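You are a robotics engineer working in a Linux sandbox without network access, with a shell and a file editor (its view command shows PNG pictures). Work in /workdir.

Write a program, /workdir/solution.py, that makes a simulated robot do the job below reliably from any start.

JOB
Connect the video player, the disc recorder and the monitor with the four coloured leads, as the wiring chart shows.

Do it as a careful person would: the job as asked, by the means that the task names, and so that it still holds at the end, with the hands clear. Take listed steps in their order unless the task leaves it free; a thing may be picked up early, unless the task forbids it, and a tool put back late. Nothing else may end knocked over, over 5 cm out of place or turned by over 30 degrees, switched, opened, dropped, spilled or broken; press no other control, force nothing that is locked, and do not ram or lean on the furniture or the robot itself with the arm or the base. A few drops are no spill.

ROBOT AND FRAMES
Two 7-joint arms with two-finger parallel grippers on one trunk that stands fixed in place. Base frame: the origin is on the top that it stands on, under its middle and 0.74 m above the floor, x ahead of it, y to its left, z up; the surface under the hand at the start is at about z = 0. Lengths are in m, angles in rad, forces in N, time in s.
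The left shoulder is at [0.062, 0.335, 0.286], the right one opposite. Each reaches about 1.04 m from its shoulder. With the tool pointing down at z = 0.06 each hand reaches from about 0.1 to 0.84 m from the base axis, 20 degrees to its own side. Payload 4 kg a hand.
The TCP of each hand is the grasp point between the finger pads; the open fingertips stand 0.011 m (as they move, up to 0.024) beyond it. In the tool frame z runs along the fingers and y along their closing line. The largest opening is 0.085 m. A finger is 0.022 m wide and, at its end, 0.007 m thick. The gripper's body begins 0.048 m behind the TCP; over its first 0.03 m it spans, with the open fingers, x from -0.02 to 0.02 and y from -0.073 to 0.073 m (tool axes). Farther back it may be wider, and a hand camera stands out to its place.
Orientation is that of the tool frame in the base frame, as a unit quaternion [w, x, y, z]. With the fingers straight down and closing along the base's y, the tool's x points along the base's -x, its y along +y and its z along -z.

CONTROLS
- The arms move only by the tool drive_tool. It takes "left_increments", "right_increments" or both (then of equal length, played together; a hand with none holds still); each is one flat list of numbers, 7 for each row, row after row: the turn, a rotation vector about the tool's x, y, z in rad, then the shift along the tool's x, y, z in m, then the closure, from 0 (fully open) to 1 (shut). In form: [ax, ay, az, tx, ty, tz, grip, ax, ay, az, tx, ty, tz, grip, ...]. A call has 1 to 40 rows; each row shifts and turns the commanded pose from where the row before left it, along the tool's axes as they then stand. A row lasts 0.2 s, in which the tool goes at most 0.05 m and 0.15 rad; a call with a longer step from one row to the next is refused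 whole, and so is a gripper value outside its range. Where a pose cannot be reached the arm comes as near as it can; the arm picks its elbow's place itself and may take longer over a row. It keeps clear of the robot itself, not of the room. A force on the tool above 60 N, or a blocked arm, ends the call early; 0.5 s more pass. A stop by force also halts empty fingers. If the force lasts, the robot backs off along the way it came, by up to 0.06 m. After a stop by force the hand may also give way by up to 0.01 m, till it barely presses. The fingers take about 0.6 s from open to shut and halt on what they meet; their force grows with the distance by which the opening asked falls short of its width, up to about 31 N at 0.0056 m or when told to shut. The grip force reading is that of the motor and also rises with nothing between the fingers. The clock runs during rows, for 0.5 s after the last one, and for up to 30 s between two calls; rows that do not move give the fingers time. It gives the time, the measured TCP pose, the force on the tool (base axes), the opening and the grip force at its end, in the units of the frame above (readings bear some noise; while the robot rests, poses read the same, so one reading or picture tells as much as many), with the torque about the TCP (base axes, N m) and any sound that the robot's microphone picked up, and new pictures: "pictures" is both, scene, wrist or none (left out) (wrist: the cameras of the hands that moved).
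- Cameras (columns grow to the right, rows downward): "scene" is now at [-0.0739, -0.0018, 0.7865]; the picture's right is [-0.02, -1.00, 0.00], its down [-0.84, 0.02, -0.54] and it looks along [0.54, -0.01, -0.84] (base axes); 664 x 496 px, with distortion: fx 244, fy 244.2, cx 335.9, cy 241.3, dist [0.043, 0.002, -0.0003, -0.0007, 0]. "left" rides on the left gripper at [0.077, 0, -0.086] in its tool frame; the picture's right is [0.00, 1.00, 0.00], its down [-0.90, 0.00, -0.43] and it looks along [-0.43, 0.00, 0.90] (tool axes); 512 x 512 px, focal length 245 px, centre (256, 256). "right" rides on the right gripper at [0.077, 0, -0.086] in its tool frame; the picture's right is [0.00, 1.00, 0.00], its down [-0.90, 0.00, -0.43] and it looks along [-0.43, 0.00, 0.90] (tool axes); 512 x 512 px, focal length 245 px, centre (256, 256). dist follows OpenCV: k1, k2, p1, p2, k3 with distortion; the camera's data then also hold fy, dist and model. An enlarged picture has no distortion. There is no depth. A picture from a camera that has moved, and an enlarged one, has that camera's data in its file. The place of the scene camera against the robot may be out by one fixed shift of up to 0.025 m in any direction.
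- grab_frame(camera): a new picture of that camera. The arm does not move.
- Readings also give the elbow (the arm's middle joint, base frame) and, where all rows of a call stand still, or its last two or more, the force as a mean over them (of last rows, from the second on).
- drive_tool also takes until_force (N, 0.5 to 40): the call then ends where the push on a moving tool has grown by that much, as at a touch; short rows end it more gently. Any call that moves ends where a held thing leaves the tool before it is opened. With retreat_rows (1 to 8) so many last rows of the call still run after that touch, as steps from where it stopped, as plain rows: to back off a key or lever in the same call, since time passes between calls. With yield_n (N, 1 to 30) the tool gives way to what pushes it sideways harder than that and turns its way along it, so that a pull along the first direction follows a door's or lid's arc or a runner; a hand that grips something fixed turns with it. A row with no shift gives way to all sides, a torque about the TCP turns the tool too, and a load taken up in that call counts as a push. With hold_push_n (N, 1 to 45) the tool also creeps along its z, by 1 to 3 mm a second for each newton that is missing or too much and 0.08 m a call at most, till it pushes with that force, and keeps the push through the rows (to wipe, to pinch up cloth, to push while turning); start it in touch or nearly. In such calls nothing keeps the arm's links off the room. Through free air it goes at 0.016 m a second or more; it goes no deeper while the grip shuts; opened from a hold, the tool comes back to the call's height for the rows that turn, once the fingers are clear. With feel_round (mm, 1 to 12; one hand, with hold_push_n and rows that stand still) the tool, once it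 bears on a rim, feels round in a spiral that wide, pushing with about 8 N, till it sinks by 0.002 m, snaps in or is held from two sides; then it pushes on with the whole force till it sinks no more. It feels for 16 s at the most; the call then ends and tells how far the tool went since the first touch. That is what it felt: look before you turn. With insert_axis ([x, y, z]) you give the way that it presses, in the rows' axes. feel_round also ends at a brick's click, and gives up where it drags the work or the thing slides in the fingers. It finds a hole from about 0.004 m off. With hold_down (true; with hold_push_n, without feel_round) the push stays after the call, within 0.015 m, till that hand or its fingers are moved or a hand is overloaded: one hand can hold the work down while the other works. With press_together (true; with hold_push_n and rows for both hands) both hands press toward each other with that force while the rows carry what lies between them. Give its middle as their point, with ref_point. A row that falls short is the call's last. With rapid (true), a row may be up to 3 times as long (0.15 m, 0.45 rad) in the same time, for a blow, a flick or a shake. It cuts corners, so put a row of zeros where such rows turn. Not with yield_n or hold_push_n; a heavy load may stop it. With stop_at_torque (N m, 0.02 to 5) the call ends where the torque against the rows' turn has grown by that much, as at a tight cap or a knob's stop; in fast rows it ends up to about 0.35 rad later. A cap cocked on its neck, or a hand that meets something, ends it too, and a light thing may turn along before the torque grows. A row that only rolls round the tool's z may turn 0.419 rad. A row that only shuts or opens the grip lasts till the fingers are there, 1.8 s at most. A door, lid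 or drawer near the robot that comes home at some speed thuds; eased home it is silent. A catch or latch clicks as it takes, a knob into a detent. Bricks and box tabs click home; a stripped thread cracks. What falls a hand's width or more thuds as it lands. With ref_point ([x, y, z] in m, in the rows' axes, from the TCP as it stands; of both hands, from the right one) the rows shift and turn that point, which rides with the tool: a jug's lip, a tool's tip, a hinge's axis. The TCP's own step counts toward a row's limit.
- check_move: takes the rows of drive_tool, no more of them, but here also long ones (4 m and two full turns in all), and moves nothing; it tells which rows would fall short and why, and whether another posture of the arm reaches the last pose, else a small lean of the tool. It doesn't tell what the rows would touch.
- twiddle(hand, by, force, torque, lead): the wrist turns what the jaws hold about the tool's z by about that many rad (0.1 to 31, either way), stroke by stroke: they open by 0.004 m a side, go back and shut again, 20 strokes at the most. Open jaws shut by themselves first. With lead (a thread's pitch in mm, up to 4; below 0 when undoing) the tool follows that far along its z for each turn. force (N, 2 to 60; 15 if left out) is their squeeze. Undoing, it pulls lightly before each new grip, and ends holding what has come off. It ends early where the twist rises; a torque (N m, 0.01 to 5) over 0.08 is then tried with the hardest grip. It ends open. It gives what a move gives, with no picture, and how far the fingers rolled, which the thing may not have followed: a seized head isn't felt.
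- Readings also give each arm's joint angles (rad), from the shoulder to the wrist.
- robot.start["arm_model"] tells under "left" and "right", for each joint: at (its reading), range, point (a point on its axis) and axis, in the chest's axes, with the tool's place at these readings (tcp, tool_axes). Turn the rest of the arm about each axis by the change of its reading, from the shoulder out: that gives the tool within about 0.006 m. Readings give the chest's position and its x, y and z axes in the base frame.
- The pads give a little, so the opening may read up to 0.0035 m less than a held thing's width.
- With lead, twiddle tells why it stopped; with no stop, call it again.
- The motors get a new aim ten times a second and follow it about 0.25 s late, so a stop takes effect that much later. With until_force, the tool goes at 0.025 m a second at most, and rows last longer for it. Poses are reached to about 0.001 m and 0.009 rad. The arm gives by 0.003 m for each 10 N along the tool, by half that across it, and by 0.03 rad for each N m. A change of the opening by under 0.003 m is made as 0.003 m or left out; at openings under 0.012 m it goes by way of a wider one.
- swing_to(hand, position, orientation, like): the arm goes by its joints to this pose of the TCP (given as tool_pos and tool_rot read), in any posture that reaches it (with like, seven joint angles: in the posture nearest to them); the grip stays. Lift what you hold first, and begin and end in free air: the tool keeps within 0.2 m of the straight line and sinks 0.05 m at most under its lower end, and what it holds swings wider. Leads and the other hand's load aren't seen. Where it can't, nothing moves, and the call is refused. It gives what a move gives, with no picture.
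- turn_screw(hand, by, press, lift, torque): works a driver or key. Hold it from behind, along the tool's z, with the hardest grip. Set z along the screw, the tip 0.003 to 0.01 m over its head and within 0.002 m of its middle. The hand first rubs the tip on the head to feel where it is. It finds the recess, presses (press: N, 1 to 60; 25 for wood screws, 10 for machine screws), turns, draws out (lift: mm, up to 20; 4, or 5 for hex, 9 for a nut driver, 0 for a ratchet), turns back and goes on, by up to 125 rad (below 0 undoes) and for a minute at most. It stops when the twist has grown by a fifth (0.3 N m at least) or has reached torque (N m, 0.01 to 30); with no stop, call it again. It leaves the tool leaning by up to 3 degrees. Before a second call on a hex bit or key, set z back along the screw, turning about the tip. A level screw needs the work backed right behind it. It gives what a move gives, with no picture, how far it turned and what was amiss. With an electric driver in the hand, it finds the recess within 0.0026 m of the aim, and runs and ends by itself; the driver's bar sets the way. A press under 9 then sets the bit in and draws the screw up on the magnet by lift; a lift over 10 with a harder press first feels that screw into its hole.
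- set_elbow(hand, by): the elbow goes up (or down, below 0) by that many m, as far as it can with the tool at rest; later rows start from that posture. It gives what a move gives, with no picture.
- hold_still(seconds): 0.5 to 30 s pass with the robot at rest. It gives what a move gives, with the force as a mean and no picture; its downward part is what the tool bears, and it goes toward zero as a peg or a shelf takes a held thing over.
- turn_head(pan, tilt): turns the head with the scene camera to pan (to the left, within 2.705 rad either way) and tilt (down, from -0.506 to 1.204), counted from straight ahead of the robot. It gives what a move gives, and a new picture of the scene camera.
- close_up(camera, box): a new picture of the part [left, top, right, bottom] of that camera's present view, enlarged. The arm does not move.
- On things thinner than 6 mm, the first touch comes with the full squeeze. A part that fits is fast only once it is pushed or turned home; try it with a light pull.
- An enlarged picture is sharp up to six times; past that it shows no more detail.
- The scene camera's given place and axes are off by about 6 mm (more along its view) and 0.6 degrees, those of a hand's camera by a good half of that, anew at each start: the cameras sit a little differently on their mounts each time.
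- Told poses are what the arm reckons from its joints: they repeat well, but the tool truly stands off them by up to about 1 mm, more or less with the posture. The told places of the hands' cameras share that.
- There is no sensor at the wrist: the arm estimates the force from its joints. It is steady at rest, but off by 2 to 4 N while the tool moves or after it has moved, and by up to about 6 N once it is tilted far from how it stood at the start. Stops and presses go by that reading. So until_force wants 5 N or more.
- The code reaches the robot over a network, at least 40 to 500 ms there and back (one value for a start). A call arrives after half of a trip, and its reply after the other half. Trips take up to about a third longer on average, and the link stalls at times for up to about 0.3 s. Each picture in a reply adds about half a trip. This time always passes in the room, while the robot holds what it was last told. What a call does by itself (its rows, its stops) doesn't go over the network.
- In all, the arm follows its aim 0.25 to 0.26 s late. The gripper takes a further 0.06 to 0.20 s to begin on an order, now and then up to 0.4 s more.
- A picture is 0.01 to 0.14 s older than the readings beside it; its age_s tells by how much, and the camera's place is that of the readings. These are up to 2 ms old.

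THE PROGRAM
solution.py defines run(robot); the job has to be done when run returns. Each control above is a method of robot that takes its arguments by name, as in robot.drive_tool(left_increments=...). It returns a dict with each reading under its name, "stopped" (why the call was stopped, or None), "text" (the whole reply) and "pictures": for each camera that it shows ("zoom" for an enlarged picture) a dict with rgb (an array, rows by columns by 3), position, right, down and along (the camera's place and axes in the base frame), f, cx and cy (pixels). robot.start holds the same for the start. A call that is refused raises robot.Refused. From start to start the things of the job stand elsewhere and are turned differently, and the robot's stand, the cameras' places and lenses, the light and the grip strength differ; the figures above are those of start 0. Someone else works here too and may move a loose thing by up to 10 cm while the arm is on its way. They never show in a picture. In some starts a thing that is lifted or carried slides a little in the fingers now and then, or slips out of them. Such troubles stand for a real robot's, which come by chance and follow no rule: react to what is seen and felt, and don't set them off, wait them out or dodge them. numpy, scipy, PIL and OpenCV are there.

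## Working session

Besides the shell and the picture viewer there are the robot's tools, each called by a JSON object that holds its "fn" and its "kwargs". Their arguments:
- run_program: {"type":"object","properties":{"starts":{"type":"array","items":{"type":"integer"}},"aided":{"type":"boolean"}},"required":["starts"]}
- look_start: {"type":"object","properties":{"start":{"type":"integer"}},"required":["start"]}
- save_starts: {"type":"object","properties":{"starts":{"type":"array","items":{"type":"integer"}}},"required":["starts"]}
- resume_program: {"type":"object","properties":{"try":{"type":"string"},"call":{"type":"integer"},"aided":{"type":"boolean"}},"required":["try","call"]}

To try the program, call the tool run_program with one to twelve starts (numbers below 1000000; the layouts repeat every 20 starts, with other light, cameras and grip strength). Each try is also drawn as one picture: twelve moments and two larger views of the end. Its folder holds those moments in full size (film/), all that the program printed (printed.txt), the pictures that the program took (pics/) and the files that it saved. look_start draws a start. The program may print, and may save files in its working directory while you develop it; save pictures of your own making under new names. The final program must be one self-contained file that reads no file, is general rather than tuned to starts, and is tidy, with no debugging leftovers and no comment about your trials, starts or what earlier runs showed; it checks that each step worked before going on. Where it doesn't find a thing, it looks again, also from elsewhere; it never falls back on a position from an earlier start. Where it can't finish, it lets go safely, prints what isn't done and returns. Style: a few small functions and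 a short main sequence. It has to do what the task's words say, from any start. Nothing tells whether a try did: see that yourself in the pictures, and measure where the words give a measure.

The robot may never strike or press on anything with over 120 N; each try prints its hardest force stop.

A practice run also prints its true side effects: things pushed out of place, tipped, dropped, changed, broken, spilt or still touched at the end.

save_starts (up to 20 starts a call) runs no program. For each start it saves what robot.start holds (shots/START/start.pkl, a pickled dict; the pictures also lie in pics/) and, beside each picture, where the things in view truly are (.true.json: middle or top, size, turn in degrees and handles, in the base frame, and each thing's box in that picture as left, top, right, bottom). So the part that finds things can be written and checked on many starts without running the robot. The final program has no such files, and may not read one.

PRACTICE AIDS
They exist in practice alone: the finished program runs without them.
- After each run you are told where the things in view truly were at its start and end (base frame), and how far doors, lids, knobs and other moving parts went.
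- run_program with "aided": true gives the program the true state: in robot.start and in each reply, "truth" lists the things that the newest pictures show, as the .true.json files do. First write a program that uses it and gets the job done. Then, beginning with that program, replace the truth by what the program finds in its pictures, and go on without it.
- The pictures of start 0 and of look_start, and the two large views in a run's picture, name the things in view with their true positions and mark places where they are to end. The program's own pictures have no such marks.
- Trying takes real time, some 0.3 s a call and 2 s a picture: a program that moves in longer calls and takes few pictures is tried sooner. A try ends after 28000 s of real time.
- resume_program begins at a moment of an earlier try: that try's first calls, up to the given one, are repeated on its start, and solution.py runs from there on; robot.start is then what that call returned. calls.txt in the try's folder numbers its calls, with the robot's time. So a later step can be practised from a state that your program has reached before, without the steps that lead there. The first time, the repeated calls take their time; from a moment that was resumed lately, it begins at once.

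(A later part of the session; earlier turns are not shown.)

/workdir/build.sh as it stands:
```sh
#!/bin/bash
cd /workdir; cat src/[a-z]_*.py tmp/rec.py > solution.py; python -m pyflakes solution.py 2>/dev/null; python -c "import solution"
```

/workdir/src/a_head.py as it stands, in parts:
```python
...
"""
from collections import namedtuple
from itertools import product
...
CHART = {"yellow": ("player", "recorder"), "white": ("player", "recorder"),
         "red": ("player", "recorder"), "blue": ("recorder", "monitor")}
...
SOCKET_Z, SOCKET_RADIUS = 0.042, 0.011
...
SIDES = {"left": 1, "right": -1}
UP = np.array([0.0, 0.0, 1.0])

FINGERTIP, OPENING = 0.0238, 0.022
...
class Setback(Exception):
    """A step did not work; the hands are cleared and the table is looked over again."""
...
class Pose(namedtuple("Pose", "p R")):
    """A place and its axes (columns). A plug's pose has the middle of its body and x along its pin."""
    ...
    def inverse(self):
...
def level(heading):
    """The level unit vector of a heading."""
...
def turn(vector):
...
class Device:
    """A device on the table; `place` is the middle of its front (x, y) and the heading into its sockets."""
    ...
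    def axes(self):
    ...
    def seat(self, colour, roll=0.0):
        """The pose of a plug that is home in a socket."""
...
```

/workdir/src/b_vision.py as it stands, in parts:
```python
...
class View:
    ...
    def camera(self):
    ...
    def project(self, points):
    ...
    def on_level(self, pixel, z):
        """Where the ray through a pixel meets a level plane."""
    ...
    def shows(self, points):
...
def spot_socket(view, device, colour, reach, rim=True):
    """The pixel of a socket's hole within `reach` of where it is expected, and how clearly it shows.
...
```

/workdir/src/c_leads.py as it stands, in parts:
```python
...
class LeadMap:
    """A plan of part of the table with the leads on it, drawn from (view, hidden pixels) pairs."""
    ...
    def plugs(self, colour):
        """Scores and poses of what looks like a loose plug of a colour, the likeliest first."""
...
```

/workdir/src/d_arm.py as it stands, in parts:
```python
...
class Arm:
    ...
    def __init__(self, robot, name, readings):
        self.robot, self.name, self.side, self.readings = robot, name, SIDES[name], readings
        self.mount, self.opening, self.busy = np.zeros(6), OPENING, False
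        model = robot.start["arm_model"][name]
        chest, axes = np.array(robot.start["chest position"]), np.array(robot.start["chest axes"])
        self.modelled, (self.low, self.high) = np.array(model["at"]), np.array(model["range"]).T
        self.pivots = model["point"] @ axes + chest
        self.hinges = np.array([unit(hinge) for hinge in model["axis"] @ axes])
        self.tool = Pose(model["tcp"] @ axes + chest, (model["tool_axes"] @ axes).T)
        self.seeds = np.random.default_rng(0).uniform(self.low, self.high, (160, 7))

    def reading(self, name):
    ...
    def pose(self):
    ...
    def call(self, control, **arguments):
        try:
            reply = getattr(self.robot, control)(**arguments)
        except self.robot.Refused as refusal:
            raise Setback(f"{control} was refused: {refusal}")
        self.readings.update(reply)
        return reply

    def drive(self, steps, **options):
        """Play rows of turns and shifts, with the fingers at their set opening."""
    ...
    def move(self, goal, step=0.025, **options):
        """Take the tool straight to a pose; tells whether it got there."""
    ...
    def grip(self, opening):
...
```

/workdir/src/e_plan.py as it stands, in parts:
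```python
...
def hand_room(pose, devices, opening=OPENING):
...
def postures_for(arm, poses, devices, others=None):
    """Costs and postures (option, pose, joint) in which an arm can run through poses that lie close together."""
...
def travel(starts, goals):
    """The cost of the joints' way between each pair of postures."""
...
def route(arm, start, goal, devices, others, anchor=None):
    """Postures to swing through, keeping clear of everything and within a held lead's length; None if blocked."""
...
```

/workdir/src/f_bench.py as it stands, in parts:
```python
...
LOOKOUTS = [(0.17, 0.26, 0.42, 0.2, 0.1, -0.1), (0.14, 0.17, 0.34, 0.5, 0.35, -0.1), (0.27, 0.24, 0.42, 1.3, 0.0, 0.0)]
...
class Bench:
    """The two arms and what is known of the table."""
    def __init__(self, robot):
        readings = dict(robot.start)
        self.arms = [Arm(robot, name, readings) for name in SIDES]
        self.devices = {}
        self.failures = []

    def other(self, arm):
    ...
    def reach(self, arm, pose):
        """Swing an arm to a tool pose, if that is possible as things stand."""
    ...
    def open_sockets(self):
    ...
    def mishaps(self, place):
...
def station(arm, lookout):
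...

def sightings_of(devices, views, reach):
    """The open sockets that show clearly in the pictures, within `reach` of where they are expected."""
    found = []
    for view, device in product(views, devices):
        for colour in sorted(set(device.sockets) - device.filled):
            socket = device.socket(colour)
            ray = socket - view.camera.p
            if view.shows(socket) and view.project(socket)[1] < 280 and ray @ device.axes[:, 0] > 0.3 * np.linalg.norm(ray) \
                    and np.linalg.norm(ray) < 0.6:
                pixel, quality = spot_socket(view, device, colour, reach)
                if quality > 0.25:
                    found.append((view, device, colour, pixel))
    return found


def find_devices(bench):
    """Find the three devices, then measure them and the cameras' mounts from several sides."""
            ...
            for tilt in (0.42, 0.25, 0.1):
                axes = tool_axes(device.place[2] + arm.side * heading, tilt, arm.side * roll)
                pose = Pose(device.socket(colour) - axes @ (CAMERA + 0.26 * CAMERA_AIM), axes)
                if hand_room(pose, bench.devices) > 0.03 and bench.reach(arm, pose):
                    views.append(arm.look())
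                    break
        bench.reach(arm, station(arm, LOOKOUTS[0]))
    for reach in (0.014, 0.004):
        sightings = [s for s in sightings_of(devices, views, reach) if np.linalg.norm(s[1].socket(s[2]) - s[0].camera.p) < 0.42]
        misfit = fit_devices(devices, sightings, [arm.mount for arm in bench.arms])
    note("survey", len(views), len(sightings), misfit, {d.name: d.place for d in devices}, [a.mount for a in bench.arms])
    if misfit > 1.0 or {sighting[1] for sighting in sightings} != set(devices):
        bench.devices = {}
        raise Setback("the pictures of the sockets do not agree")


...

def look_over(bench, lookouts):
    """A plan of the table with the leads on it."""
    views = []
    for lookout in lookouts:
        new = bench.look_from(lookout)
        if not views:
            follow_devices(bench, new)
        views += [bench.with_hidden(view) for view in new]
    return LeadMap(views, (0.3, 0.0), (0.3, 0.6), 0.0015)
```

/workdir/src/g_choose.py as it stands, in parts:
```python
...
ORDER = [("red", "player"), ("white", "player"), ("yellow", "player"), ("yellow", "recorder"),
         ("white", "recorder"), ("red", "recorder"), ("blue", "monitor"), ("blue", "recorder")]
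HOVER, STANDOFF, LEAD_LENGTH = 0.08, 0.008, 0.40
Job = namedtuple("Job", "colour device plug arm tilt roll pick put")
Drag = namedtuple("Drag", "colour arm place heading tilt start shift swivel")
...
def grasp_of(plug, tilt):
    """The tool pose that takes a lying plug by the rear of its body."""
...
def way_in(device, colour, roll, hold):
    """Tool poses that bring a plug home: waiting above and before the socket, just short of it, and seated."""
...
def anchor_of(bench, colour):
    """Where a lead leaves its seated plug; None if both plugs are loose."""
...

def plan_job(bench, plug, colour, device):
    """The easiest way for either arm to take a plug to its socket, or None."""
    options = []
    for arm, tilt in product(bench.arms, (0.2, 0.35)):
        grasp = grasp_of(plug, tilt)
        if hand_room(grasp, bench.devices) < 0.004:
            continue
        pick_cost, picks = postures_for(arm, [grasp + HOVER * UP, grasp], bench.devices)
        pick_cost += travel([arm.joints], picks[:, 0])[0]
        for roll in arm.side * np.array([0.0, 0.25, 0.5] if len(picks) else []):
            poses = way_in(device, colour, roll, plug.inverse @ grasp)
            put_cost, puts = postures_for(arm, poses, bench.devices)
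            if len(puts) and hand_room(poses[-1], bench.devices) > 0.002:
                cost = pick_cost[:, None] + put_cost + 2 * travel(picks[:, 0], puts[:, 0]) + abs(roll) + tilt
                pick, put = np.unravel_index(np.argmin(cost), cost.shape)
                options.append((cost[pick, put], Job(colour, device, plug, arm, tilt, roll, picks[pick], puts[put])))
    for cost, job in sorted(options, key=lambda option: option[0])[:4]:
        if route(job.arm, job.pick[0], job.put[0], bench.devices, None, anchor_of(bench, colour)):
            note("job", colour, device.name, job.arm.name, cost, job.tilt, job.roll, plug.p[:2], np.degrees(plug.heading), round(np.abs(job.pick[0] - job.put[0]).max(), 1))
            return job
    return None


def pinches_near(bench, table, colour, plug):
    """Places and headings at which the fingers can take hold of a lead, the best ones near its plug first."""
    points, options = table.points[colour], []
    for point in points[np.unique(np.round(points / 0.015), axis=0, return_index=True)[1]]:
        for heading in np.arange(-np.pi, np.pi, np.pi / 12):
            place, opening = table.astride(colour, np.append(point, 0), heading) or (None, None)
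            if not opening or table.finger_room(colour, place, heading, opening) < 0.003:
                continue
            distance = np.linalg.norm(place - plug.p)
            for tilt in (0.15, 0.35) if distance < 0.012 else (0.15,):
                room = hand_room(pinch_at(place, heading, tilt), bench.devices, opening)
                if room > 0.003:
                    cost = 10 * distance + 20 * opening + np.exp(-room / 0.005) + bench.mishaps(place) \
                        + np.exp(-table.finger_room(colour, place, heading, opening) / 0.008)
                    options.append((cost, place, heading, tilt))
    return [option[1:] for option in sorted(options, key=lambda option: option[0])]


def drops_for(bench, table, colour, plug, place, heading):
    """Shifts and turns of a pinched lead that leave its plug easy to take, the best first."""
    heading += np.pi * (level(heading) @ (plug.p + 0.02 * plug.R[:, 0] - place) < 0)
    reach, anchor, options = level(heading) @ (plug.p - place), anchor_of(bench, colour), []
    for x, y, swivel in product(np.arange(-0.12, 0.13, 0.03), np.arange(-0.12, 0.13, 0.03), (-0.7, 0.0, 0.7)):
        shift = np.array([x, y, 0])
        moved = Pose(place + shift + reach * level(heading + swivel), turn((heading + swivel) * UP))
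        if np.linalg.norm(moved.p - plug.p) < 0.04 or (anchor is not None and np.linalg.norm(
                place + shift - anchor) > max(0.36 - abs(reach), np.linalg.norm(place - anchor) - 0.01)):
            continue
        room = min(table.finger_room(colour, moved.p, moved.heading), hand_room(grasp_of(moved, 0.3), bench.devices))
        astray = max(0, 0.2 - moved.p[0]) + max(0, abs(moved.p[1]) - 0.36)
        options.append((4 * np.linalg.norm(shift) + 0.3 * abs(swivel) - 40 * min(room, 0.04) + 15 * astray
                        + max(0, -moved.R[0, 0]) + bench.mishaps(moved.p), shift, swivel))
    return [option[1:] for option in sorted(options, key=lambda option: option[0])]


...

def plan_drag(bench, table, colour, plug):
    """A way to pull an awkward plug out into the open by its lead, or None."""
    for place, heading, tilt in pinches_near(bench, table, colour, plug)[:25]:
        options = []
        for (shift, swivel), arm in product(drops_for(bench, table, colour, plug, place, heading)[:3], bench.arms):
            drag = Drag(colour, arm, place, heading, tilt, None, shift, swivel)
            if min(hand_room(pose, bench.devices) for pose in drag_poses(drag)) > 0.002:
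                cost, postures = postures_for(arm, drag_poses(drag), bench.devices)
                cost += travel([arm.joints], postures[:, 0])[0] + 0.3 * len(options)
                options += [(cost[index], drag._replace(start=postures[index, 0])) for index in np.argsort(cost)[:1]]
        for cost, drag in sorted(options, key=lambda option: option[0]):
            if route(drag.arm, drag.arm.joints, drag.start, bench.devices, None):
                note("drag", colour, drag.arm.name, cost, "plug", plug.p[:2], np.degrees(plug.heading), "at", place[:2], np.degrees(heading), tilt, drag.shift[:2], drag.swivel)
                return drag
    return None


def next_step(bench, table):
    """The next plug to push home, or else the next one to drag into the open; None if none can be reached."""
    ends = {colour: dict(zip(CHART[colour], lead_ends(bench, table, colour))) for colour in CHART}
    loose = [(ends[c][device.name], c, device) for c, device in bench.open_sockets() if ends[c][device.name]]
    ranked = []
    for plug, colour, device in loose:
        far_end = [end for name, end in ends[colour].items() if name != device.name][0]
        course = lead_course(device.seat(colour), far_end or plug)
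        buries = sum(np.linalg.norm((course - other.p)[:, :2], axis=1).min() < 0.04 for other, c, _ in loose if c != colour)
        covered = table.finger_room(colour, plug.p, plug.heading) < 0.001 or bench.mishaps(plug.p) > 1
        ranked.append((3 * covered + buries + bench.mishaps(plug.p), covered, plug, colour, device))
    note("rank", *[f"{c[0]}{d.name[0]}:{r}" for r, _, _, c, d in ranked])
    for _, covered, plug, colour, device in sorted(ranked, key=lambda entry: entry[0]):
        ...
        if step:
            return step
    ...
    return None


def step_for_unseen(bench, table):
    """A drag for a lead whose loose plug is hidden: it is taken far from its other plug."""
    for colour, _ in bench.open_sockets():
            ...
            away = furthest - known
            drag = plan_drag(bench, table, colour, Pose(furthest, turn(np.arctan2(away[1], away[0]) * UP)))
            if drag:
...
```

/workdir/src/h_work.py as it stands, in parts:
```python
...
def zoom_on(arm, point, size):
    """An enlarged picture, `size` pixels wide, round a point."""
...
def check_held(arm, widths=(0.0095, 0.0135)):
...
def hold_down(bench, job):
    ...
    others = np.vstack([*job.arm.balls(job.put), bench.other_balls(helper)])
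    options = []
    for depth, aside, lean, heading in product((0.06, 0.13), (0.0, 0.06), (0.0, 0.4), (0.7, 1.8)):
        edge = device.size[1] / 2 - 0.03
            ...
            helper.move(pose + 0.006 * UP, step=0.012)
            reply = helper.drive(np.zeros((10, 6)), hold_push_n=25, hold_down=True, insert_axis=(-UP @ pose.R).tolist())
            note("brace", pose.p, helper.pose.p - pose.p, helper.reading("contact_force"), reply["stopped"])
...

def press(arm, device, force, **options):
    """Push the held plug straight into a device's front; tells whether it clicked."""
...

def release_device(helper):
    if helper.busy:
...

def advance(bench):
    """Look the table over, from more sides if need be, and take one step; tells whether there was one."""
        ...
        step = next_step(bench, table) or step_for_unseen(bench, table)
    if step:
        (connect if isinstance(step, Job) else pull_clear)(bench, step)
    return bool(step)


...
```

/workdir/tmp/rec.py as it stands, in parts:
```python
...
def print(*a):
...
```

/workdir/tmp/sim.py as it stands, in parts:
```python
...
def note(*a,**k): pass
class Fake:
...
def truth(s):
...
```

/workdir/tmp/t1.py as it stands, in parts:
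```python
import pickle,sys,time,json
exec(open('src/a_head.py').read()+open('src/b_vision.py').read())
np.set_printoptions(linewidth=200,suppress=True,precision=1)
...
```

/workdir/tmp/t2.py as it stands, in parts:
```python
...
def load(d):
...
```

```bash
cd /workdir && grep -h standoff runs/01[023]*/notes.txt | sed 's/.*standoff //' | awk '{print $1}' | sort -n | head -12 | tr '\n' ' '; python - <<'E'
def sub(f,a,b):
    s=open(f).read(); assert s.count(a)==1,(f,a,s.count(a)); open(f,'w').write(s.replace(a,b))
sub('src/a_head.py','from collections import namedtuple','from collections import Counter, namedtuple')
sub('src/d_arm.py','''        self.mount, self.opening, self.busy = np.zeros(6), OPENING, False
''','''        self.mount, self.opening, self.busy, self.heard = np.zeros(6), OPENING, False, ""
''')
sub('src/d_arm.py','''        self.readings.update(reply)
''','''        self.readings.update(reply)
        self.heard += str(reply.get("heard") or "")
''')
sub('src/f_bench.py','''        self.devices = {}
        self.failures = []
''','''        self.devices, self.failures, self.tries = {}, [], Counter()
''')
sub('src/f_bench.py','''def sightings_of(devices, views, reach):
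    """The open sockets that show clearly in the pictures, within `reach` of where they are expected."""
    found = []
    for view, device in product(views, devices):
        for colour in sorted(set(device.sockets) - device.filled):
            socket = device.socket(colour)
            ray = socket - view.camera.p
            if view.shows(socket) and view.project(socket)[1] < 280 and ray @ device.axes[:, 0] > 0.3 * np.linalg.norm(ray) \\
                    and np.linalg.norm(ray) < 0.6:
                pixel, quality = spot_socket(view, device, colour, reach)
                if quality > 0.25:
                    found.append((view, device, colour, pixel))
    return found
''','''def faces(view, device, colour, furthest=0.6):
    """Whether a socket is near enough to a camera, turned towards it, and in its picture clear of the fingers."""
    socket = device.socket(colour)
    ray = socket - view.camera.p
    return (view.shows(socket) and view.project(socket)[1] < 280
            and np.linalg.norm(ray) < min(furthest, ray @ device.axes[:, 0] / 0.3))


def sightings_of(devices, views, reach, furthest=0.6):
    """The open sockets that show clearly in the pictures, within `reach` of where they are expected."""
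    found = []
    for view, device in product(views, devices):
        for colour in sorted(set(device.sockets) - device.filled):
            if faces(view, device, colour, furthest):
                pixel, quality = spot_socket(view, device, colour, reach)
                if quality > 0.25:
                    found.append((view, device, colour, pixel))
    return found
''')
sub('src/f_bench.py','''[s for s in sightings_of(devices, views, reach) if np.linalg.norm(s[1].socket(s[2]) - s[0].camera.p) < 0.42]''','sightings_of(devices, views, reach, 0.42)')
sub('src/f_bench.py','''def look_over(bench, lookouts):''','''def recheck_sockets(bench, table, views):
    """Count a socket as open again if its hole shows and one plug too many of its colour lies on the table."""
    for colour in CHART:
        seated = [device for device in bench.devices.values() if colour in device.filled]
        if seated and len(seated) + sum(score > 1.3 for score, _ in table.plugs(colour)) > 2:
            holes = [(spot_socket(view, device, colour, 0.005)[1], device)
                     for view, device in product(views, seated) if faces(view, device, colour)]
            quality, device = max(holes, key=lambda hole: hole[0], default=(0, None))
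            note("recheck", colour, quality)
            if quality > 0.35:
                device.filled.remove(colour)


def look_over(bench, lookouts):''')
sub('src/f_bench.py','''    return LeadMap(views, (0.3, 0.0), (0.3, 0.6), 0.0015)
''','''    table = LeadMap(views, (0.3, 0.0), (0.3, 0.6), 0.0015)
    recheck_sockets(bench, table, [view for view, _ in views])
    return table
''')

s=open('src/g_choose.py').read()
i=s.index('def plan_job('); j=s.index('def pinches_near(')
s=s[:i]+'''def job_options(bench, job, rolls):
    """Costs and completed jobs, for one arm and tilt, at each roll about the plug that leaves room for the hand."""
    grasp, device, options = grasp_of(job.plug, job.tilt), job.device, []
    ways = {roll: way_in(device, job.colour, roll, job.plug.inverse @ grasp) for roll in rolls}
    ways = {roll: poses for roll, poses in ways.items()
            if hand_room(poses[-1] + 0.005 * device.axes[:, 0], bench.devices) > 0.002}
    if not ways or hand_room(grasp, bench.devices) < 0.004:
        return []
    pick_cost, picks = postures_for(job.arm, [grasp + HOVER * UP, grasp], bench.devices)
    pick_cost += travel([job.arm.joints], picks[:, 0])[0]
    for roll in ways if len(picks) else ():
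        put_cost, puts = postures_for(job.arm, ways[roll], bench.devices)
        if len(puts):
            cost = pick_cost[:, None] + put_cost + 2 * travel(picks[:, 0], puts[:, 0]) + abs(roll) + 2 * job.tilt
            pick, put = np.unravel_index(np.argmin(cost), cost.shape)
            options.append((cost[pick, put], job._replace(roll=roll, pick=picks[pick], put=puts[put])))
    return options


def plan_job(bench, plug, colour, device):
    """The easiest way for either arm to take a plug to its socket, or None."""
    for rolls in ((0.0, 0.25, -0.25), (0.5, -0.5, 0.75, -0.75)):
        options = [option for arm, tilt in product(bench.arms, (0.2, 0.33, 0.45))
                   for option in job_options(bench, Job(colour, device, plug, arm, tilt), rolls)]
        for cost, job in sorted(options, key=lambda option: option[0])[:5]:
            if route(job.arm, job.pick[0], job.put[0], bench.devices, None, anchor_of(bench, colour)):
                note("job", colour, device.name, job.arm.name, cost, job.tilt, job.roll, plug.p[:2], np.degrees(plug.heading), round(np.abs(job.pick[0] - job.put[0]).max(), 1))
                return job
    return None


'''+s[j:]
s=s.replace('''"colour device plug arm tilt roll pick put")''','''"colour device plug arm tilt roll pick put", defaults=(None, None, None))''')
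s=s.replace('''        ranked.append((3 * covered + buries + bench.mishaps(plug.p), covered, plug, colour, device))''','''        ranked.append((3 * covered + buries + 0.7 * bench.tries[colour, device.name], covered, plug, colour, device))''')
s=s.replace('''        if step:
            return step
        note("stuck"''','''        if step:
            bench.tries[colour, device.name] += 1
            return step
        note("stuck"''')
s=s.replace('f"{c[0]}{d.name[0]}:{r}"','f"{c[0]}{d.name[0]}:{r:.1f}"')
s=s.replace('''def drops_for(bench, table, colour, plug, place, heading):''','''def drops_for(bench, table, colour, plug, place, heading, slack):''')
s=s.replace("max(0.36 - abs(reach), np.linalg","max(slack - abs(reach), np.linalg")
s=s.replace('''def plan_drag(bench, table, colour, plug):
    """A way to pull an awkward plug out into the open by its lead, or None."""''','''def plan_drag(bench, table, colour, plug, slack=LEAD_LENGTH - 0.04):
    """A way to pull an awkward plug out into the open, within `slack` of the lead's seated end, or None."""''')
s=s.replace('''        options = []
        for (shift, swivel), arm in product(drops_for(bench, table, colour, plug, place, heading)[:3], bench.arms):''','''        options, drops = [], drops_for(bench, table, colour, plug, place, heading, slack)
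        for (shift, swivel), arm in product(drops[:3], bench.arms):''')
s=s.replace("turn(np.arctan2(away[1], away[0]) * UP)))","turn(np.arctan2(away[1], away[0]) * UP)), 0.0)")
open('src/g_choose.py','w').write(s)

s=open('src/h_work.py').read()
i=s.index('def press('); j=s.index('def release_device(')
s=s[:i]+'''def press(arm, device, force, rows=STILL, **options):
    """Push the held plug straight into a device's front, and ease off again."""
    axis = (device.axes[:, 0] @ arm.pose.R).tolist()
    reply = arm.drive(rows, hold_push_n=force, insert_axis=axis, **options)
    note("push", reply.get("heard"), reply.get(f"the {arm.name} tool went since the first touch"), reply.get(f"{arm.name}_mean force"))
    if arm.reading("contact_force") @ device.axes[:, 0] < -7:
        arm.drive(STILL, hold_push_n=2, insert_axis=axis)


def rock(arm, device, colour):
    """Rock a plug that binds in its socket up and down and from side to side while pushing."""
    sway = 0.02 * np.repeat([1, -1, -1, 1], 3)[:, None]
    turns = np.vstack([sway * device.axes[:, 1], 0.7 * sway * UP]) @ arm.pose.R
    press(arm, device, 20, np.pad(turns, ((0, 0), (0, 3))),
          ref_point=((device.socket(colour) - arm.pose.p) @ arm.pose.R).tolist())


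def line_up(bench, job, hold, raised):
    """Bring the pin just before the hole, as the hand's camera sees it between the fingers."""
    arm, device = job.arm, job.device
    if not arm.move(way_in(device, job.colour, job.roll, hold)[1] + raised * UP, step=0.012):
        raise Setback(f"the way to the {device.name}'s {job.colour} socket is blocked")
    check_held(arm)
    view = zoom_on(arm, (arm.pose @ hold.inverse).p, 130)
    pixel, quality = spot_socket(view, device, job.colour, 0.006, rim=False)
    shift = view.on_level(pixel, SOCKET_Z) - device.socket(job.colour)
    note("standoff", quality, shift @ device.axes, hold=hold, seat=device.seat(job.colour, job.roll))
    if quality > 0.2:
        device.place[:2] += shift[:2]
    elif quality < 0.05 and bench.tries[job.colour, device.name] == 1:
        raise Setback(f"the {device.name}'s {job.colour} socket is not before the plug")
    arm.move(way_in(device, job.colour, job.roll, hold)[1] + raised * UP + 0.004 * device.axes[:, 0])


def push_home(bench, job, hold):
    """Push the plug into its socket until it clicks."""
    arm, device = job.arm, job.device
    for raised in (0.0, -0.0035, 0.0035):
        line_up(bench, job, hold, raised)
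        press(arm, device, 26, feel_round=4)
        missing = (way_in(device, job.colour, job.roll, hold)[2].p - arm.pose.p) @ device.axes[:, 0]
        note("depth", -missing)
        if "snap" not in arm.heard and missing < 0.008:
            rock(arm, device, job.colour)
        zoom_on(arm, (arm.pose @ hold.inverse).p, 130)
        if "snap" in arm.heard:
            device.filled.add(job.colour)
            return
    raise Setback(f"the {job.colour} plug did not click into the {device.name}")


'''+s[j:]
s=s.replace("helper.drive(np.zeros((10, 6)),","helper.drive(STILL,")
i=s.index('def advance(')
s=s[:i]+'''def carry_out(bench, step):
    """Take a step; if the lead's other plug pops out meanwhile, its socket counts as open again."""
    seated = [device for device in bench.devices.values() if step.colour in device.filled]
    step.arm.heard = ""
    try:
        (connect if isinstance(step, Job) else pull_clear)(bench, step)
    finally:
        for device in seated if "pop" in step.arm.heard else ():
            device.filled.remove(step.colour)


def choose_step(bench):
    """Look the table over, from more sides if need be; None when nothing is left that can be done."""
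    step = next_step(bench, look_over(bench, LOOKOUTS[:1]))
    if step or not bench.open_sockets():
        return step
    table = look_over(bench, LOOKOUTS)
    return next_step(bench, table) or step_for_unseen(bench, table)


def run(robot):
    bench = Bench(robot)
    for arm in bench.arms:
        arm.grip(OPENING)
    for _ in range(45):
        try:
            if not bench.devices:
                find_devices(bench)
            step = choose_step(bench)
            if not step:
                break
            carry_out(bench, step)
        except Setback as setback:
            print("Setback:", setback)
    for colour, name in ORDER:
        if name not in bench.devices or colour not in bench.devices[name].filled:
            print(f"Not done: the {colour} plug is not in the {name}.")
'''
open('src/h_work.py','w').write(s)
sub('src/a_head.py','UP = np.array([0.0, 0.0, 1.0])\n','UP, STILL = np.array([0.0, 0.0, 1.0]), np.zeros((10, 6))\n')
E
./build.sh; cat tmp/sim.py | head -60
```

```text
-0.414 -0.215 -0.130 -0.0000 -0.0000 0.0000 0.159 0.283 0.296 0.298 0.300 0.304 """Kinematic stand-in to catch coding errors and check the plans on all layouts."""
import pickle,sys,time,json,glob
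exec(''.join(open(f).read() for f in sorted(glob.glob('src/[a-z]_*.py'))))
np.set_printoptions(linewidth=200,suppress=True,precision=2)
def note(*a,**k): pass
class Fake:
    Refused=KeyError
    def __init__(s,st): s.start=st; s.t=0
    def swing_to(s,hand,position,orientation,like):
        s.t+=1+3*np.abs(np.array(like)-s.rd[hand+'_joint angles']).max()
        return {'stopped':None,hand+'_tool_pos':position,hand+'_tool_rot':orientation,hand+'_joint angles':like}
    def drive_tool(s,**k): return {'stopped':None}
def truth(s):
    T={}
    for f in glob.glob(f'shots/{s}/pics/*.true.json'):
        j=json.load(open(f)); j=j['things'] if isinstance(j,dict) else j
        for x in j: T[(x['name'],tuple(x.get('centre',())))]=x
    return list(T.values())
if __name__=='__main__':
  for s in map(int,sys.argv[1:]):
    st=pickle.load(open(f'shots/{s}/start.pkl','rb')); T=truth(s); rb=Fake(st); b=Bench(rb); rb.rd=b.arms[0].readings
    for x in T:
        n=x['name'].split()[-1]
        if n in DEVICES:
            a=np.radians(x['yaw']+90); b.devices[n]=Device(n,[*(np.array(x['centre'])-0.11*level(a))[:2],a])
    if len(b.devices)<3: print(s,'devices missing'); continue
    print(s,[b.reach(a,station(a,L)) for L in LOOKOUTS[1:]+[OUT_OF_THE_WAY]+LOOKOUTS[:1] for a in b.arms],b.arms[0].joints)
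    for colour,name in ORDER:
        P=[x for x in T if x['name']==colour+' plug']; side=1 if name==CHART[colour][0] else -1
        if len(P)<2: continue
        x=max(P,key=lambda x:side*x['centre'][1]); h=np.radians(x['yaw']+90); h+=np.pi*(np.sin(h)*side<0)
        plug=Pose(np.array(x['centre']),turn(h*UP)); t=time.time()
        job=plan_job(b,plug,colour,b.devices[name]); t1=time.time()-t
        if not job: print('   ',colour,name,plug.p,round(np.degrees(wrap(h))),'NONE',[round(hand_room(grasp_of(plug,k),b.devices),3) for k in (0.2,0.35)]); continue
        rb.t=0; job.arm.busy=True
        try:
            b.go(job.arm,job.pick[0]); b.go(job.arm,job.put[0]); ok=hold_down(b,job)
        except Setback as e: ok=e
        for a in b.arms: a.busy=False
        there=[b.reach(a,station(a,LOOKOUTS[0])) for a in b.arms*2]
        print('   ',colour,name,plug.p,round(np.degrees(wrap(h))),job.arm.name,job.tilt,job.roll,'carry %.1f'%np.abs(job.pick[0]-job.put[0]).max(),'brace',ok,there[2:],'swing %.0fs'%rb.t,'cpu %.1f %.1f'%(t1,time.time()-t))
```

```bash
cd /workdir && grep -E "standoff (-|0.0|0.1)" runs/01[023]*/notes.txt | cut -c1-100; python - <<'E'
import subprocess,re
exec(open('tmp/t2.py').read().split("if __name__")[0])
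L=subprocess.getoutput('grep -E "standoff (-|0.0|0.1)" runs/01[023]*/notes.txt').splitlines(); ims=[]
for l in L:
    d,n=re.match(r'(.*)/notes.txt: *(\d+)',l).groups(); st,log=pickle.load(open(d+'/log.pkl','rb'))
    r=[r for _,_,r in log if r.get('n')==int(n)][0]
    ims.append(cv2.resize(cv2.imdecode(r['pictures']['zoom']['rgb'],1)[100:,100:412,::-1],None,fx=.72,fy=.72))
cv2.imwrite('tmp/o.png',np.hstack(ims))
E
```

```text
runs/010_start2/notes.txt:  37 t= 65.4 standoff -0.0000 [0.0000 -0.0060 -0.0000]
runs/010_start2/notes.txt:  61 t=106.3 standoff 0.0000 [0.0085 -0.0028 0.0000]
runs/010_start2/notes.txt: 118 t=210.0 standoff -0.215 [-0.0016 0.0012 0.0000]
runs/010_start2/notes.txt: 144 t=260.0 standoff -0.130 [-0.0000 0.0005 -0.0000]
runs/010_start7/notes.txt:  36 t= 77.3 standoff -0.414 [-0.0011 0.0002 0.0000]
runs/010_start7/notes.txt:  86 t=184.1 standoff -0.0000 [-0.0079 -0.0054 0.0000]
runs/013_start6/notes.txt:  36 t= 72.4 standoff 0.159 [-0.0004 -0.0003 0.0000]Traceback (most recent call last):
  File "<stdin>", line 5, in <module>
EOFError: Ran out of input
```

View /workdir/tmp/o.png

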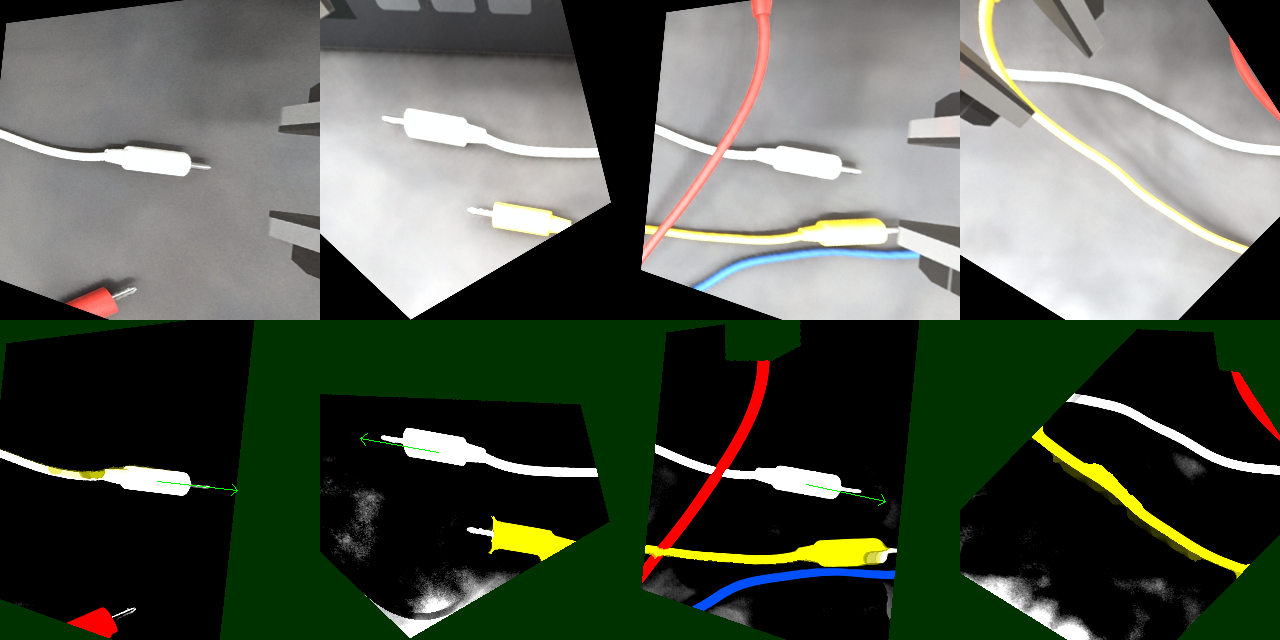

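```bash
cd /workdir && (python tmp/sim.py 0 1 2 3 4 5 6 7 8 9 > tmp/s1.txt & python tmp/sim.py 10 11 12 13 14 15 16 17 18 19 > tmp/s2.txt; wait); cat tmp/s1.txt tmp/s2.txt | grep -E "^[0-9]|NONE|False|clear way|monitor" | cut -c1-135 | grep -v -E "^[0-9]+ \[(True, ){7}True" ; cat tmp/s[12].txt | grep -o "cpu.*" | sort -k2 -n | tail -3
```

```text
    white player [0.43 0.15 0.01] 108 NONE [np.float64(-0.025), np.float64(-0.028)]
    yellow recorder [ 0.43 -0.09  0.01] -79 NONE [np.float64(-0.011), np.float64(-0.008)]
    blue monitor [ 0.26 -0.35  0.01] -85 left 0.45 0.0 carry 1.0 brace True [True, True] swing 28s cpu 0.3 1.4
    yellow recorder [ 0.42 -0.11  0.01] -87 NONE [np.float64(-0.025), np.float64(-0.024)]
    white recorder [ 0.41 -0.2   0.01] -85 NONE [np.float64(-0.012), np.float64(-0.01)]
    blue monitor [ 0.2  -0.23  0.01] -89 left 0.45 0.0 carry 0.9 brace True [True, True] swing 29s cpu 0.5 1.4
    yellow player [0.38 0.35 0.01] 97 NONE [np.float64(-0.002), np.float64(-0.002)]
    yellow recorder [ 0.43 -0.09  0.01] -84 NONE [np.float64(-0.031), np.float64(-0.031)]
    blue monitor [ 0.18 -0.28  0.01] -99 left 0.45 0.0 carry 0.9 brace True [True, True] swing 26s cpu 0.3 1.3
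    yellow player [0.4  0.46 0.01] 86 NONE [np.float64(-0.009), np.float64(-0.007)]
    blue monitor [ 0.18 -0.22  0.01] -91 left 0.45 0.0 carry 0.9 brace True [True, True] swing 31s cpu 0.5 1.5
    yellow recorder [ 0.39 -0.1   0.01] -76 NONE [np.float64(-0.017), np.float64(-0.014)]
    blue monitor [ 0.17 -0.17  0.01] -94 left 0.45 0.0 carry 0.8 brace True [True, True] swing 25s cpu 0.4 1.3
    yellow player [0.39 0.25 0.01] 94 NONE [np.float64(-0.006), np.float64(-0.006)]
    yellow recorder [ 0.42 -0.19  0.01] -87 NONE [np.float64(-0.007), np.float64(-0.006)]
    blue monitor [ 0.22 -0.13  0.01] -89 left 0.45 -0.25 carry 0.9 brace True [True, True] swing 24s cpu 0.4 1.3
    white player [0.44 0.32 0.01] 80 NONE [np.float64(-0.023), np.float64(-0.021)]
    blue monitor [ 0.33 -0.24  0.01] -72 left 0.45 0.0 carry 0.8 brace True [True, True] swing 27s cpu 0.5 1.5
    white player [0.4  0.4  0.01] 93 NONE [np.float64(-0.025), np.float64(-0.025)]
    white recorder [ 0.42 -0.05  0.01] -88 NONE [np.float64(-0.022), np.float64(-0.022)]
    blue monitor [ 0.12 -0.26  0.01] -103 left 0.45 0.0 carry 1.1 brace True [True, True] swing 28s cpu 0.3 1.4
    yellow recorder [0.39 0.01 0.01] -86 NONE [np.float64(-0.029), np.float64(-0.027)]
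    blue monitor [ 0.11 -0.17  0.01] -101 NONE [np.float64(0.021), np.float64(0.009)]
    yellow player [0.39 0.41 0.01] 85 NONE [np.float64(-0.022), np.float64(-0.021)]
    blue monitor [ 0.18 -0.05  0.01] -82 right 0.45 -0.25 carry 0.8 brace True [True, True] swing 24s cpu 0.4 1.2
    blue recorder [0.15 0.4  0.01] 95 NONE [np.float64(-0.02), np.float64(-0.026)]
    white player [0.42 0.23 0.01] 84 NONE [np.float64(-0.008), np.float64(-0.006)]
    yellow recorder [ 0.41 -0.11  0.01] -85 NONE [np.float64(-0.014), np.float64(-0.013)]
    blue monitor [ 0.19 -0.38  0.01] -90 left 0.45 0.0 carry 1.0 brace True [True, True] swing 28s cpu 0.3 1.4
    yellow player [0.4  0.32 0.01] 91 NONE [np.float64(-0.026), np.float64(-0.025)]
    yellow recorder [ 0.41 -0.12  0.01] -90 NONE [np.float64(-0.014), np.float64(-0.015)]
    blue monitor [ 0.28 -0.3   0.01] -87 left 0.45 0.0 carry 0.8 brace True [True, True] swing 23s cpu 0.3 1.1
    yellow recorder [ 0.39 -0.13  0.01] -86 right 0.2 0.0 carry 0.7 brace False [True, True] swing 12s cpu 0.9 1.7
    blue monitor [ 0.16 -0.29  0.01] -99 left 0.45 0.0 carry 1.1 brace True [True, True] swing 28s cpu 0.3 1.5
    yellow player [0.29 0.28 0.01] 92 NONE [np.float64(-0.019), np.float64(-0.018)]
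    yellow recorder [ 0.31 -0.17  0.01] -89 NONE [np.float64(-0.012), np.float64(-0.011)]
    blue monitor [ 0.13 -0.34  0.01] -101 NONE [np.float64(-0.043), np.float64(-0.035)]
    blue monitor [ 0.2  -0.39  0.01] -102 NONE [np.float64(0.029), np.float64(0.028)]
    yellow player [0.41 0.24 0.01] 91 NONE [np.float64(-0.033), np.float64(-0.034)]
    yellow recorder [ 0.41 -0.21  0.01] -90 NONE [np.float64(-0.009), np.float64(-0.009)]
    blue monitor [ 0.2  -0.32  0.01] -95 left 0.45 -0.25 carry 1.3 brace True [True, True] swing 29s cpu 0.3 1.3
    yellow recorder [ 0.39 -0.06  0.01] -87 right 0.2 0.0 carry 0.8 brace False [True, True] swing 12s cpu 0.9 1.7
    blue monitor [ 0.33 -0.3   0.01] -79 right 0.45 -0.25 carry 0.5 brace True [True, True] swing 22s cpu 0.4 1.2
    yellow player [0.42 0.32 0.01] 85 NONE [np.float64(-0.015), np.float64(-0.013)]
    yellow recorder [ 0.41 -0.12  0.01] -79 NONE [np.float64(-0.015), np.float64(-0.013)]
    blue monitor [ 0.35 -0.36  0.01] -53 left 0.45 -0.25 carry 0.7 brace True [True, True] swing 25s cpu 0.2 1.0
    yellow player [0.41 0.35 0.01] 88 NONE [np.float64(-0.003), np.float64(-0.002)]
    blue monitor [ 0.34 -0.25  0.01] -87 right 0.45 -0.25 carry 0.6 brace True [True, True] swing 22s cpu 0.4 1.2
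cpu 1.3 2.5
cpu 1.3 2.6
cpu 1.3 2.6
```

```bash
cd /workdir && cat > tmp/p14.py <<'E'
import sys; L=list(map(int,sys.argv[1:])); sys.argv=sys.argv[:1]
exec(open('tmp/sim.py').read().split("if __name__=='__main__':")[0])
def bench(s):
    st=pickle.load(open(f'shots/{s}/start.pkl','rb')); T=truth(s); rb=Fake(st); b=Bench(rb); rb.rd=b.arms[0].readings
    for x in T:
        n=x['name'].split()[-1]
        if n in DEVICES:
            a=np.radians(x['yaw']+90); b.devices[n]=Device(n,[*(np.array(x['centre'])-0.11*level(a))[:2],a])
    for a in b.arms: b.reach(a,station(a,LOOKOUTS[0]))
    return b
if __name__=='__main__':
 for s in L:
  b=bench(s); dev=b.devices['monitor']; out=[]
  for arm in b.arms:
    o=[]
    for tilt in (0.2,0.33,0.45):
        plug=Pose(np.array([0.25,-0.3,0.006]),np.eye(3)); hold=plug.inverse@grasp_of(plug,tilt); t=''
        for roll in (-0.75,-0.5,-0.25,0,0.25,0.5,0.75):
            poses=way_in(dev,'blue',roll,hold)
            t+='.' if hand_room(poses[-1]+0.005*dev.axes[:,0],b.devices)<=0.002 else ('#' if len(postures_for(arm,poses,b.devices)[0]) else '-')
        o.append(t)
    out.append(arm.name+' '+' '.join(o))
  print('%2d'%s,dev.socket('blue')[:2],round(np.degrees(dev.place[2])),*out)
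E
python tmp/p14.py $(seq 0 19)
```

```text
 0 [ 0.47 -0.28] 1 left ....... #...... #####-- right ....... #...... ###---#
 1 [ 0.44 -0.28] -1 left #...... #...... #####-- right #...... #...... ##-----
 2 [ 0.45 -0.28] -20 left ....... ....... ######- right ....... ....... ###----
 3 [ 0.4  -0.17] -8 left #...... #...... ####### right #...... #...... ####---
 4 [ 0.41 -0.26] -10 left ....... #...... ######- right ....... #...... ##-----
 5 [ 0.47 -0.27] 0 left ....... #...... #####-- right ....... #...... ###----
 6 [ 0.47 -0.27] -1 left ....... -...... #####-- right ....... -...... ###----
 7 [ 0.47 -0.28] -2 left ....... #...... #####-- right ....... #...... ###----
 8 [ 0.39 -0.21] -24 left ....... -...... ######. right ....... -...... ####--.
 9 [ 0.41 -0.17] -8 left ....... #...... ####### right ....... #...... ####---
10 [ 0.47 -0.27] -6 left ....... ....... #####-- right ....... ....... ###----
11 [ 0.45 -0.26] -30 left ....... ....... ...###- right ....... ....... ...#---
12 [ 0.47 -0.28] 0 left ....... #...... #####-- right ....... #...... ##----#
13 [ 0.32 -0.37] -6 left #...... #...... ------- right -...... -...... -------
14 [ 0.46 -0.31] -9 left ....... #...... #####-- right ....... #...... ###----
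15 [ 0.47 -0.38] 0 left ....... ....... ...---- right ....... ....... ...-###
16 [ 0.44 -0.32] 0 left #...... #...... ####--- right #...... #...... #-----#
17 [ 0.47 -0.21] -11 left ....... -...... ######- right ....... -...... ####---
18 [ 0.44 -0.33] -3 left #...... #...... ####--- right #...... #...... #------
19 [ 0.44 -0.22] -11 left ....... #...... ######- right ....... #...... ####---
```

```bash
cd /workdir && cat > tmp/p15.py <<'E'
import sys; N=int(sys.argv[1]); sys.argv=sys.argv[:1]
exec(open('tmp/p14.py').read().split("\nif __name__=='__main__':")[0])
from multiprocessing import Pool
ROLLS=(-0.9,-0.75,-0.5,-0.25,0,0.25,0.5,0.75)
def synth(k):
    rng=np.random.default_rng(k); s=k%20; st=pickle.load(open(f'shots/{s}/start.pkl','rb')); T=truth(s); rb=Fake(st); b=Bench(rb); rb.rd=b.arms[0].readings
    for x in T:
        n=x['name'].split()[-1]
        if n in DEVICES:
            a=np.radians(x['yaw']+90); b.devices[n]=Device(n,[*(np.array(x['centre'])-0.11*level(a))[:2],a])
    d=np.array([rng.uniform(0.34,0.475),rng.uniform(-0.2,0.04)])-b.devices['recorder'].place[:2]
    for v in b.devices.values(): v.place[:2]+=d
    ok=[b.reach(a,station(a,LOOKOUTS[0])) for a in b.arms]
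    return b,ok
def one(k):
    b,ok=synth(k); dev=b.devices['monitor']; out=[]
    for arm in b.arms:
        o=[]
        for tilt in (0.2,0.33,0.45):
            plug=Pose(np.array([0.25,-0.3,0.006]),np.eye(3)); hold=plug.inverse@grasp_of(plug,tilt); t=''
            for roll in ROLLS:
                poses=way_in(dev,'blue',roll,hold)
                t+='.' if hand_room(poses[-1]+0.005*dev.axes[:,0],b.devices)<=0.002 else ('#' if len(postures_for(arm,poses,b.devices)[0]) else '-')
            o.append(t)
        out.append(arm.name+' '+' '.join(o))
    return k,dev.socket('blue')[:2],round(np.degrees(dev.place[2])),b.devices['recorder'].place[:2],ok,*out
if __name__=='__main__':
  with Pool(2) as P:
    for r in P.map(one,range(N)):
        if ''.join(r[-2:]).count('#')<=1 or not all(r[4]): print(*r)
E
python tmp/p15.py 80
```

```text
(no output)
```

```bash
cd /workdir && sed -i 's/(0.5, -0.5, 0.75, -0.75)):/(0.5, -0.5, 0.7, -0.7, -0.9)):/' src/g_choose.py && cat > tmp/p16.py <<'E'
import sys; sys.argv=sys.argv[:1]
exec(open('tmp/p14.py').read().split("\nif __name__=='__main__':")[0])
from multiprocessing import Pool
def one(a):
    s,x,y=a; b=bench(s); t=''
    for h in (-135,-90,-45,0,45,90):
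        j=plan_job(b,Pose(np.array([x,y,0.006]),turn(np.radians(h)*UP)),'blue',b.devices['monitor']); t+=j.arm.name[0] if j else '.'
    return t
for s,xs in ((13,(0.12,0.19,0.26)),(15,(0.12,0.2,0.3,0.38))):
  ys=(-0.05,-0.15,-0.25,-0.35,-0.45)
  with Pool(2) as P:
    for x in xs: print(s,x,*P.map(one,[(s,x,y) for y in ys]))
E
python tmp/p16.py
```

```text
13 0.12 ...... ll.l.. ll.... ...... l.....
13 0.19 ll..ll llllll lll..l ll.... .l....
13 0.26 llllll .lllll .lllll .lll.. ..l...
15 0.12 r..... r..... ...... ...... .....r
15 0.2 rr.... rr.... rr.... r..... .....r
15 0.3 rrrr.r rrr... rr.... rr...r r...rr
15 0.38 .rrrrr .rr..r .rr... .....r .r..rr
```

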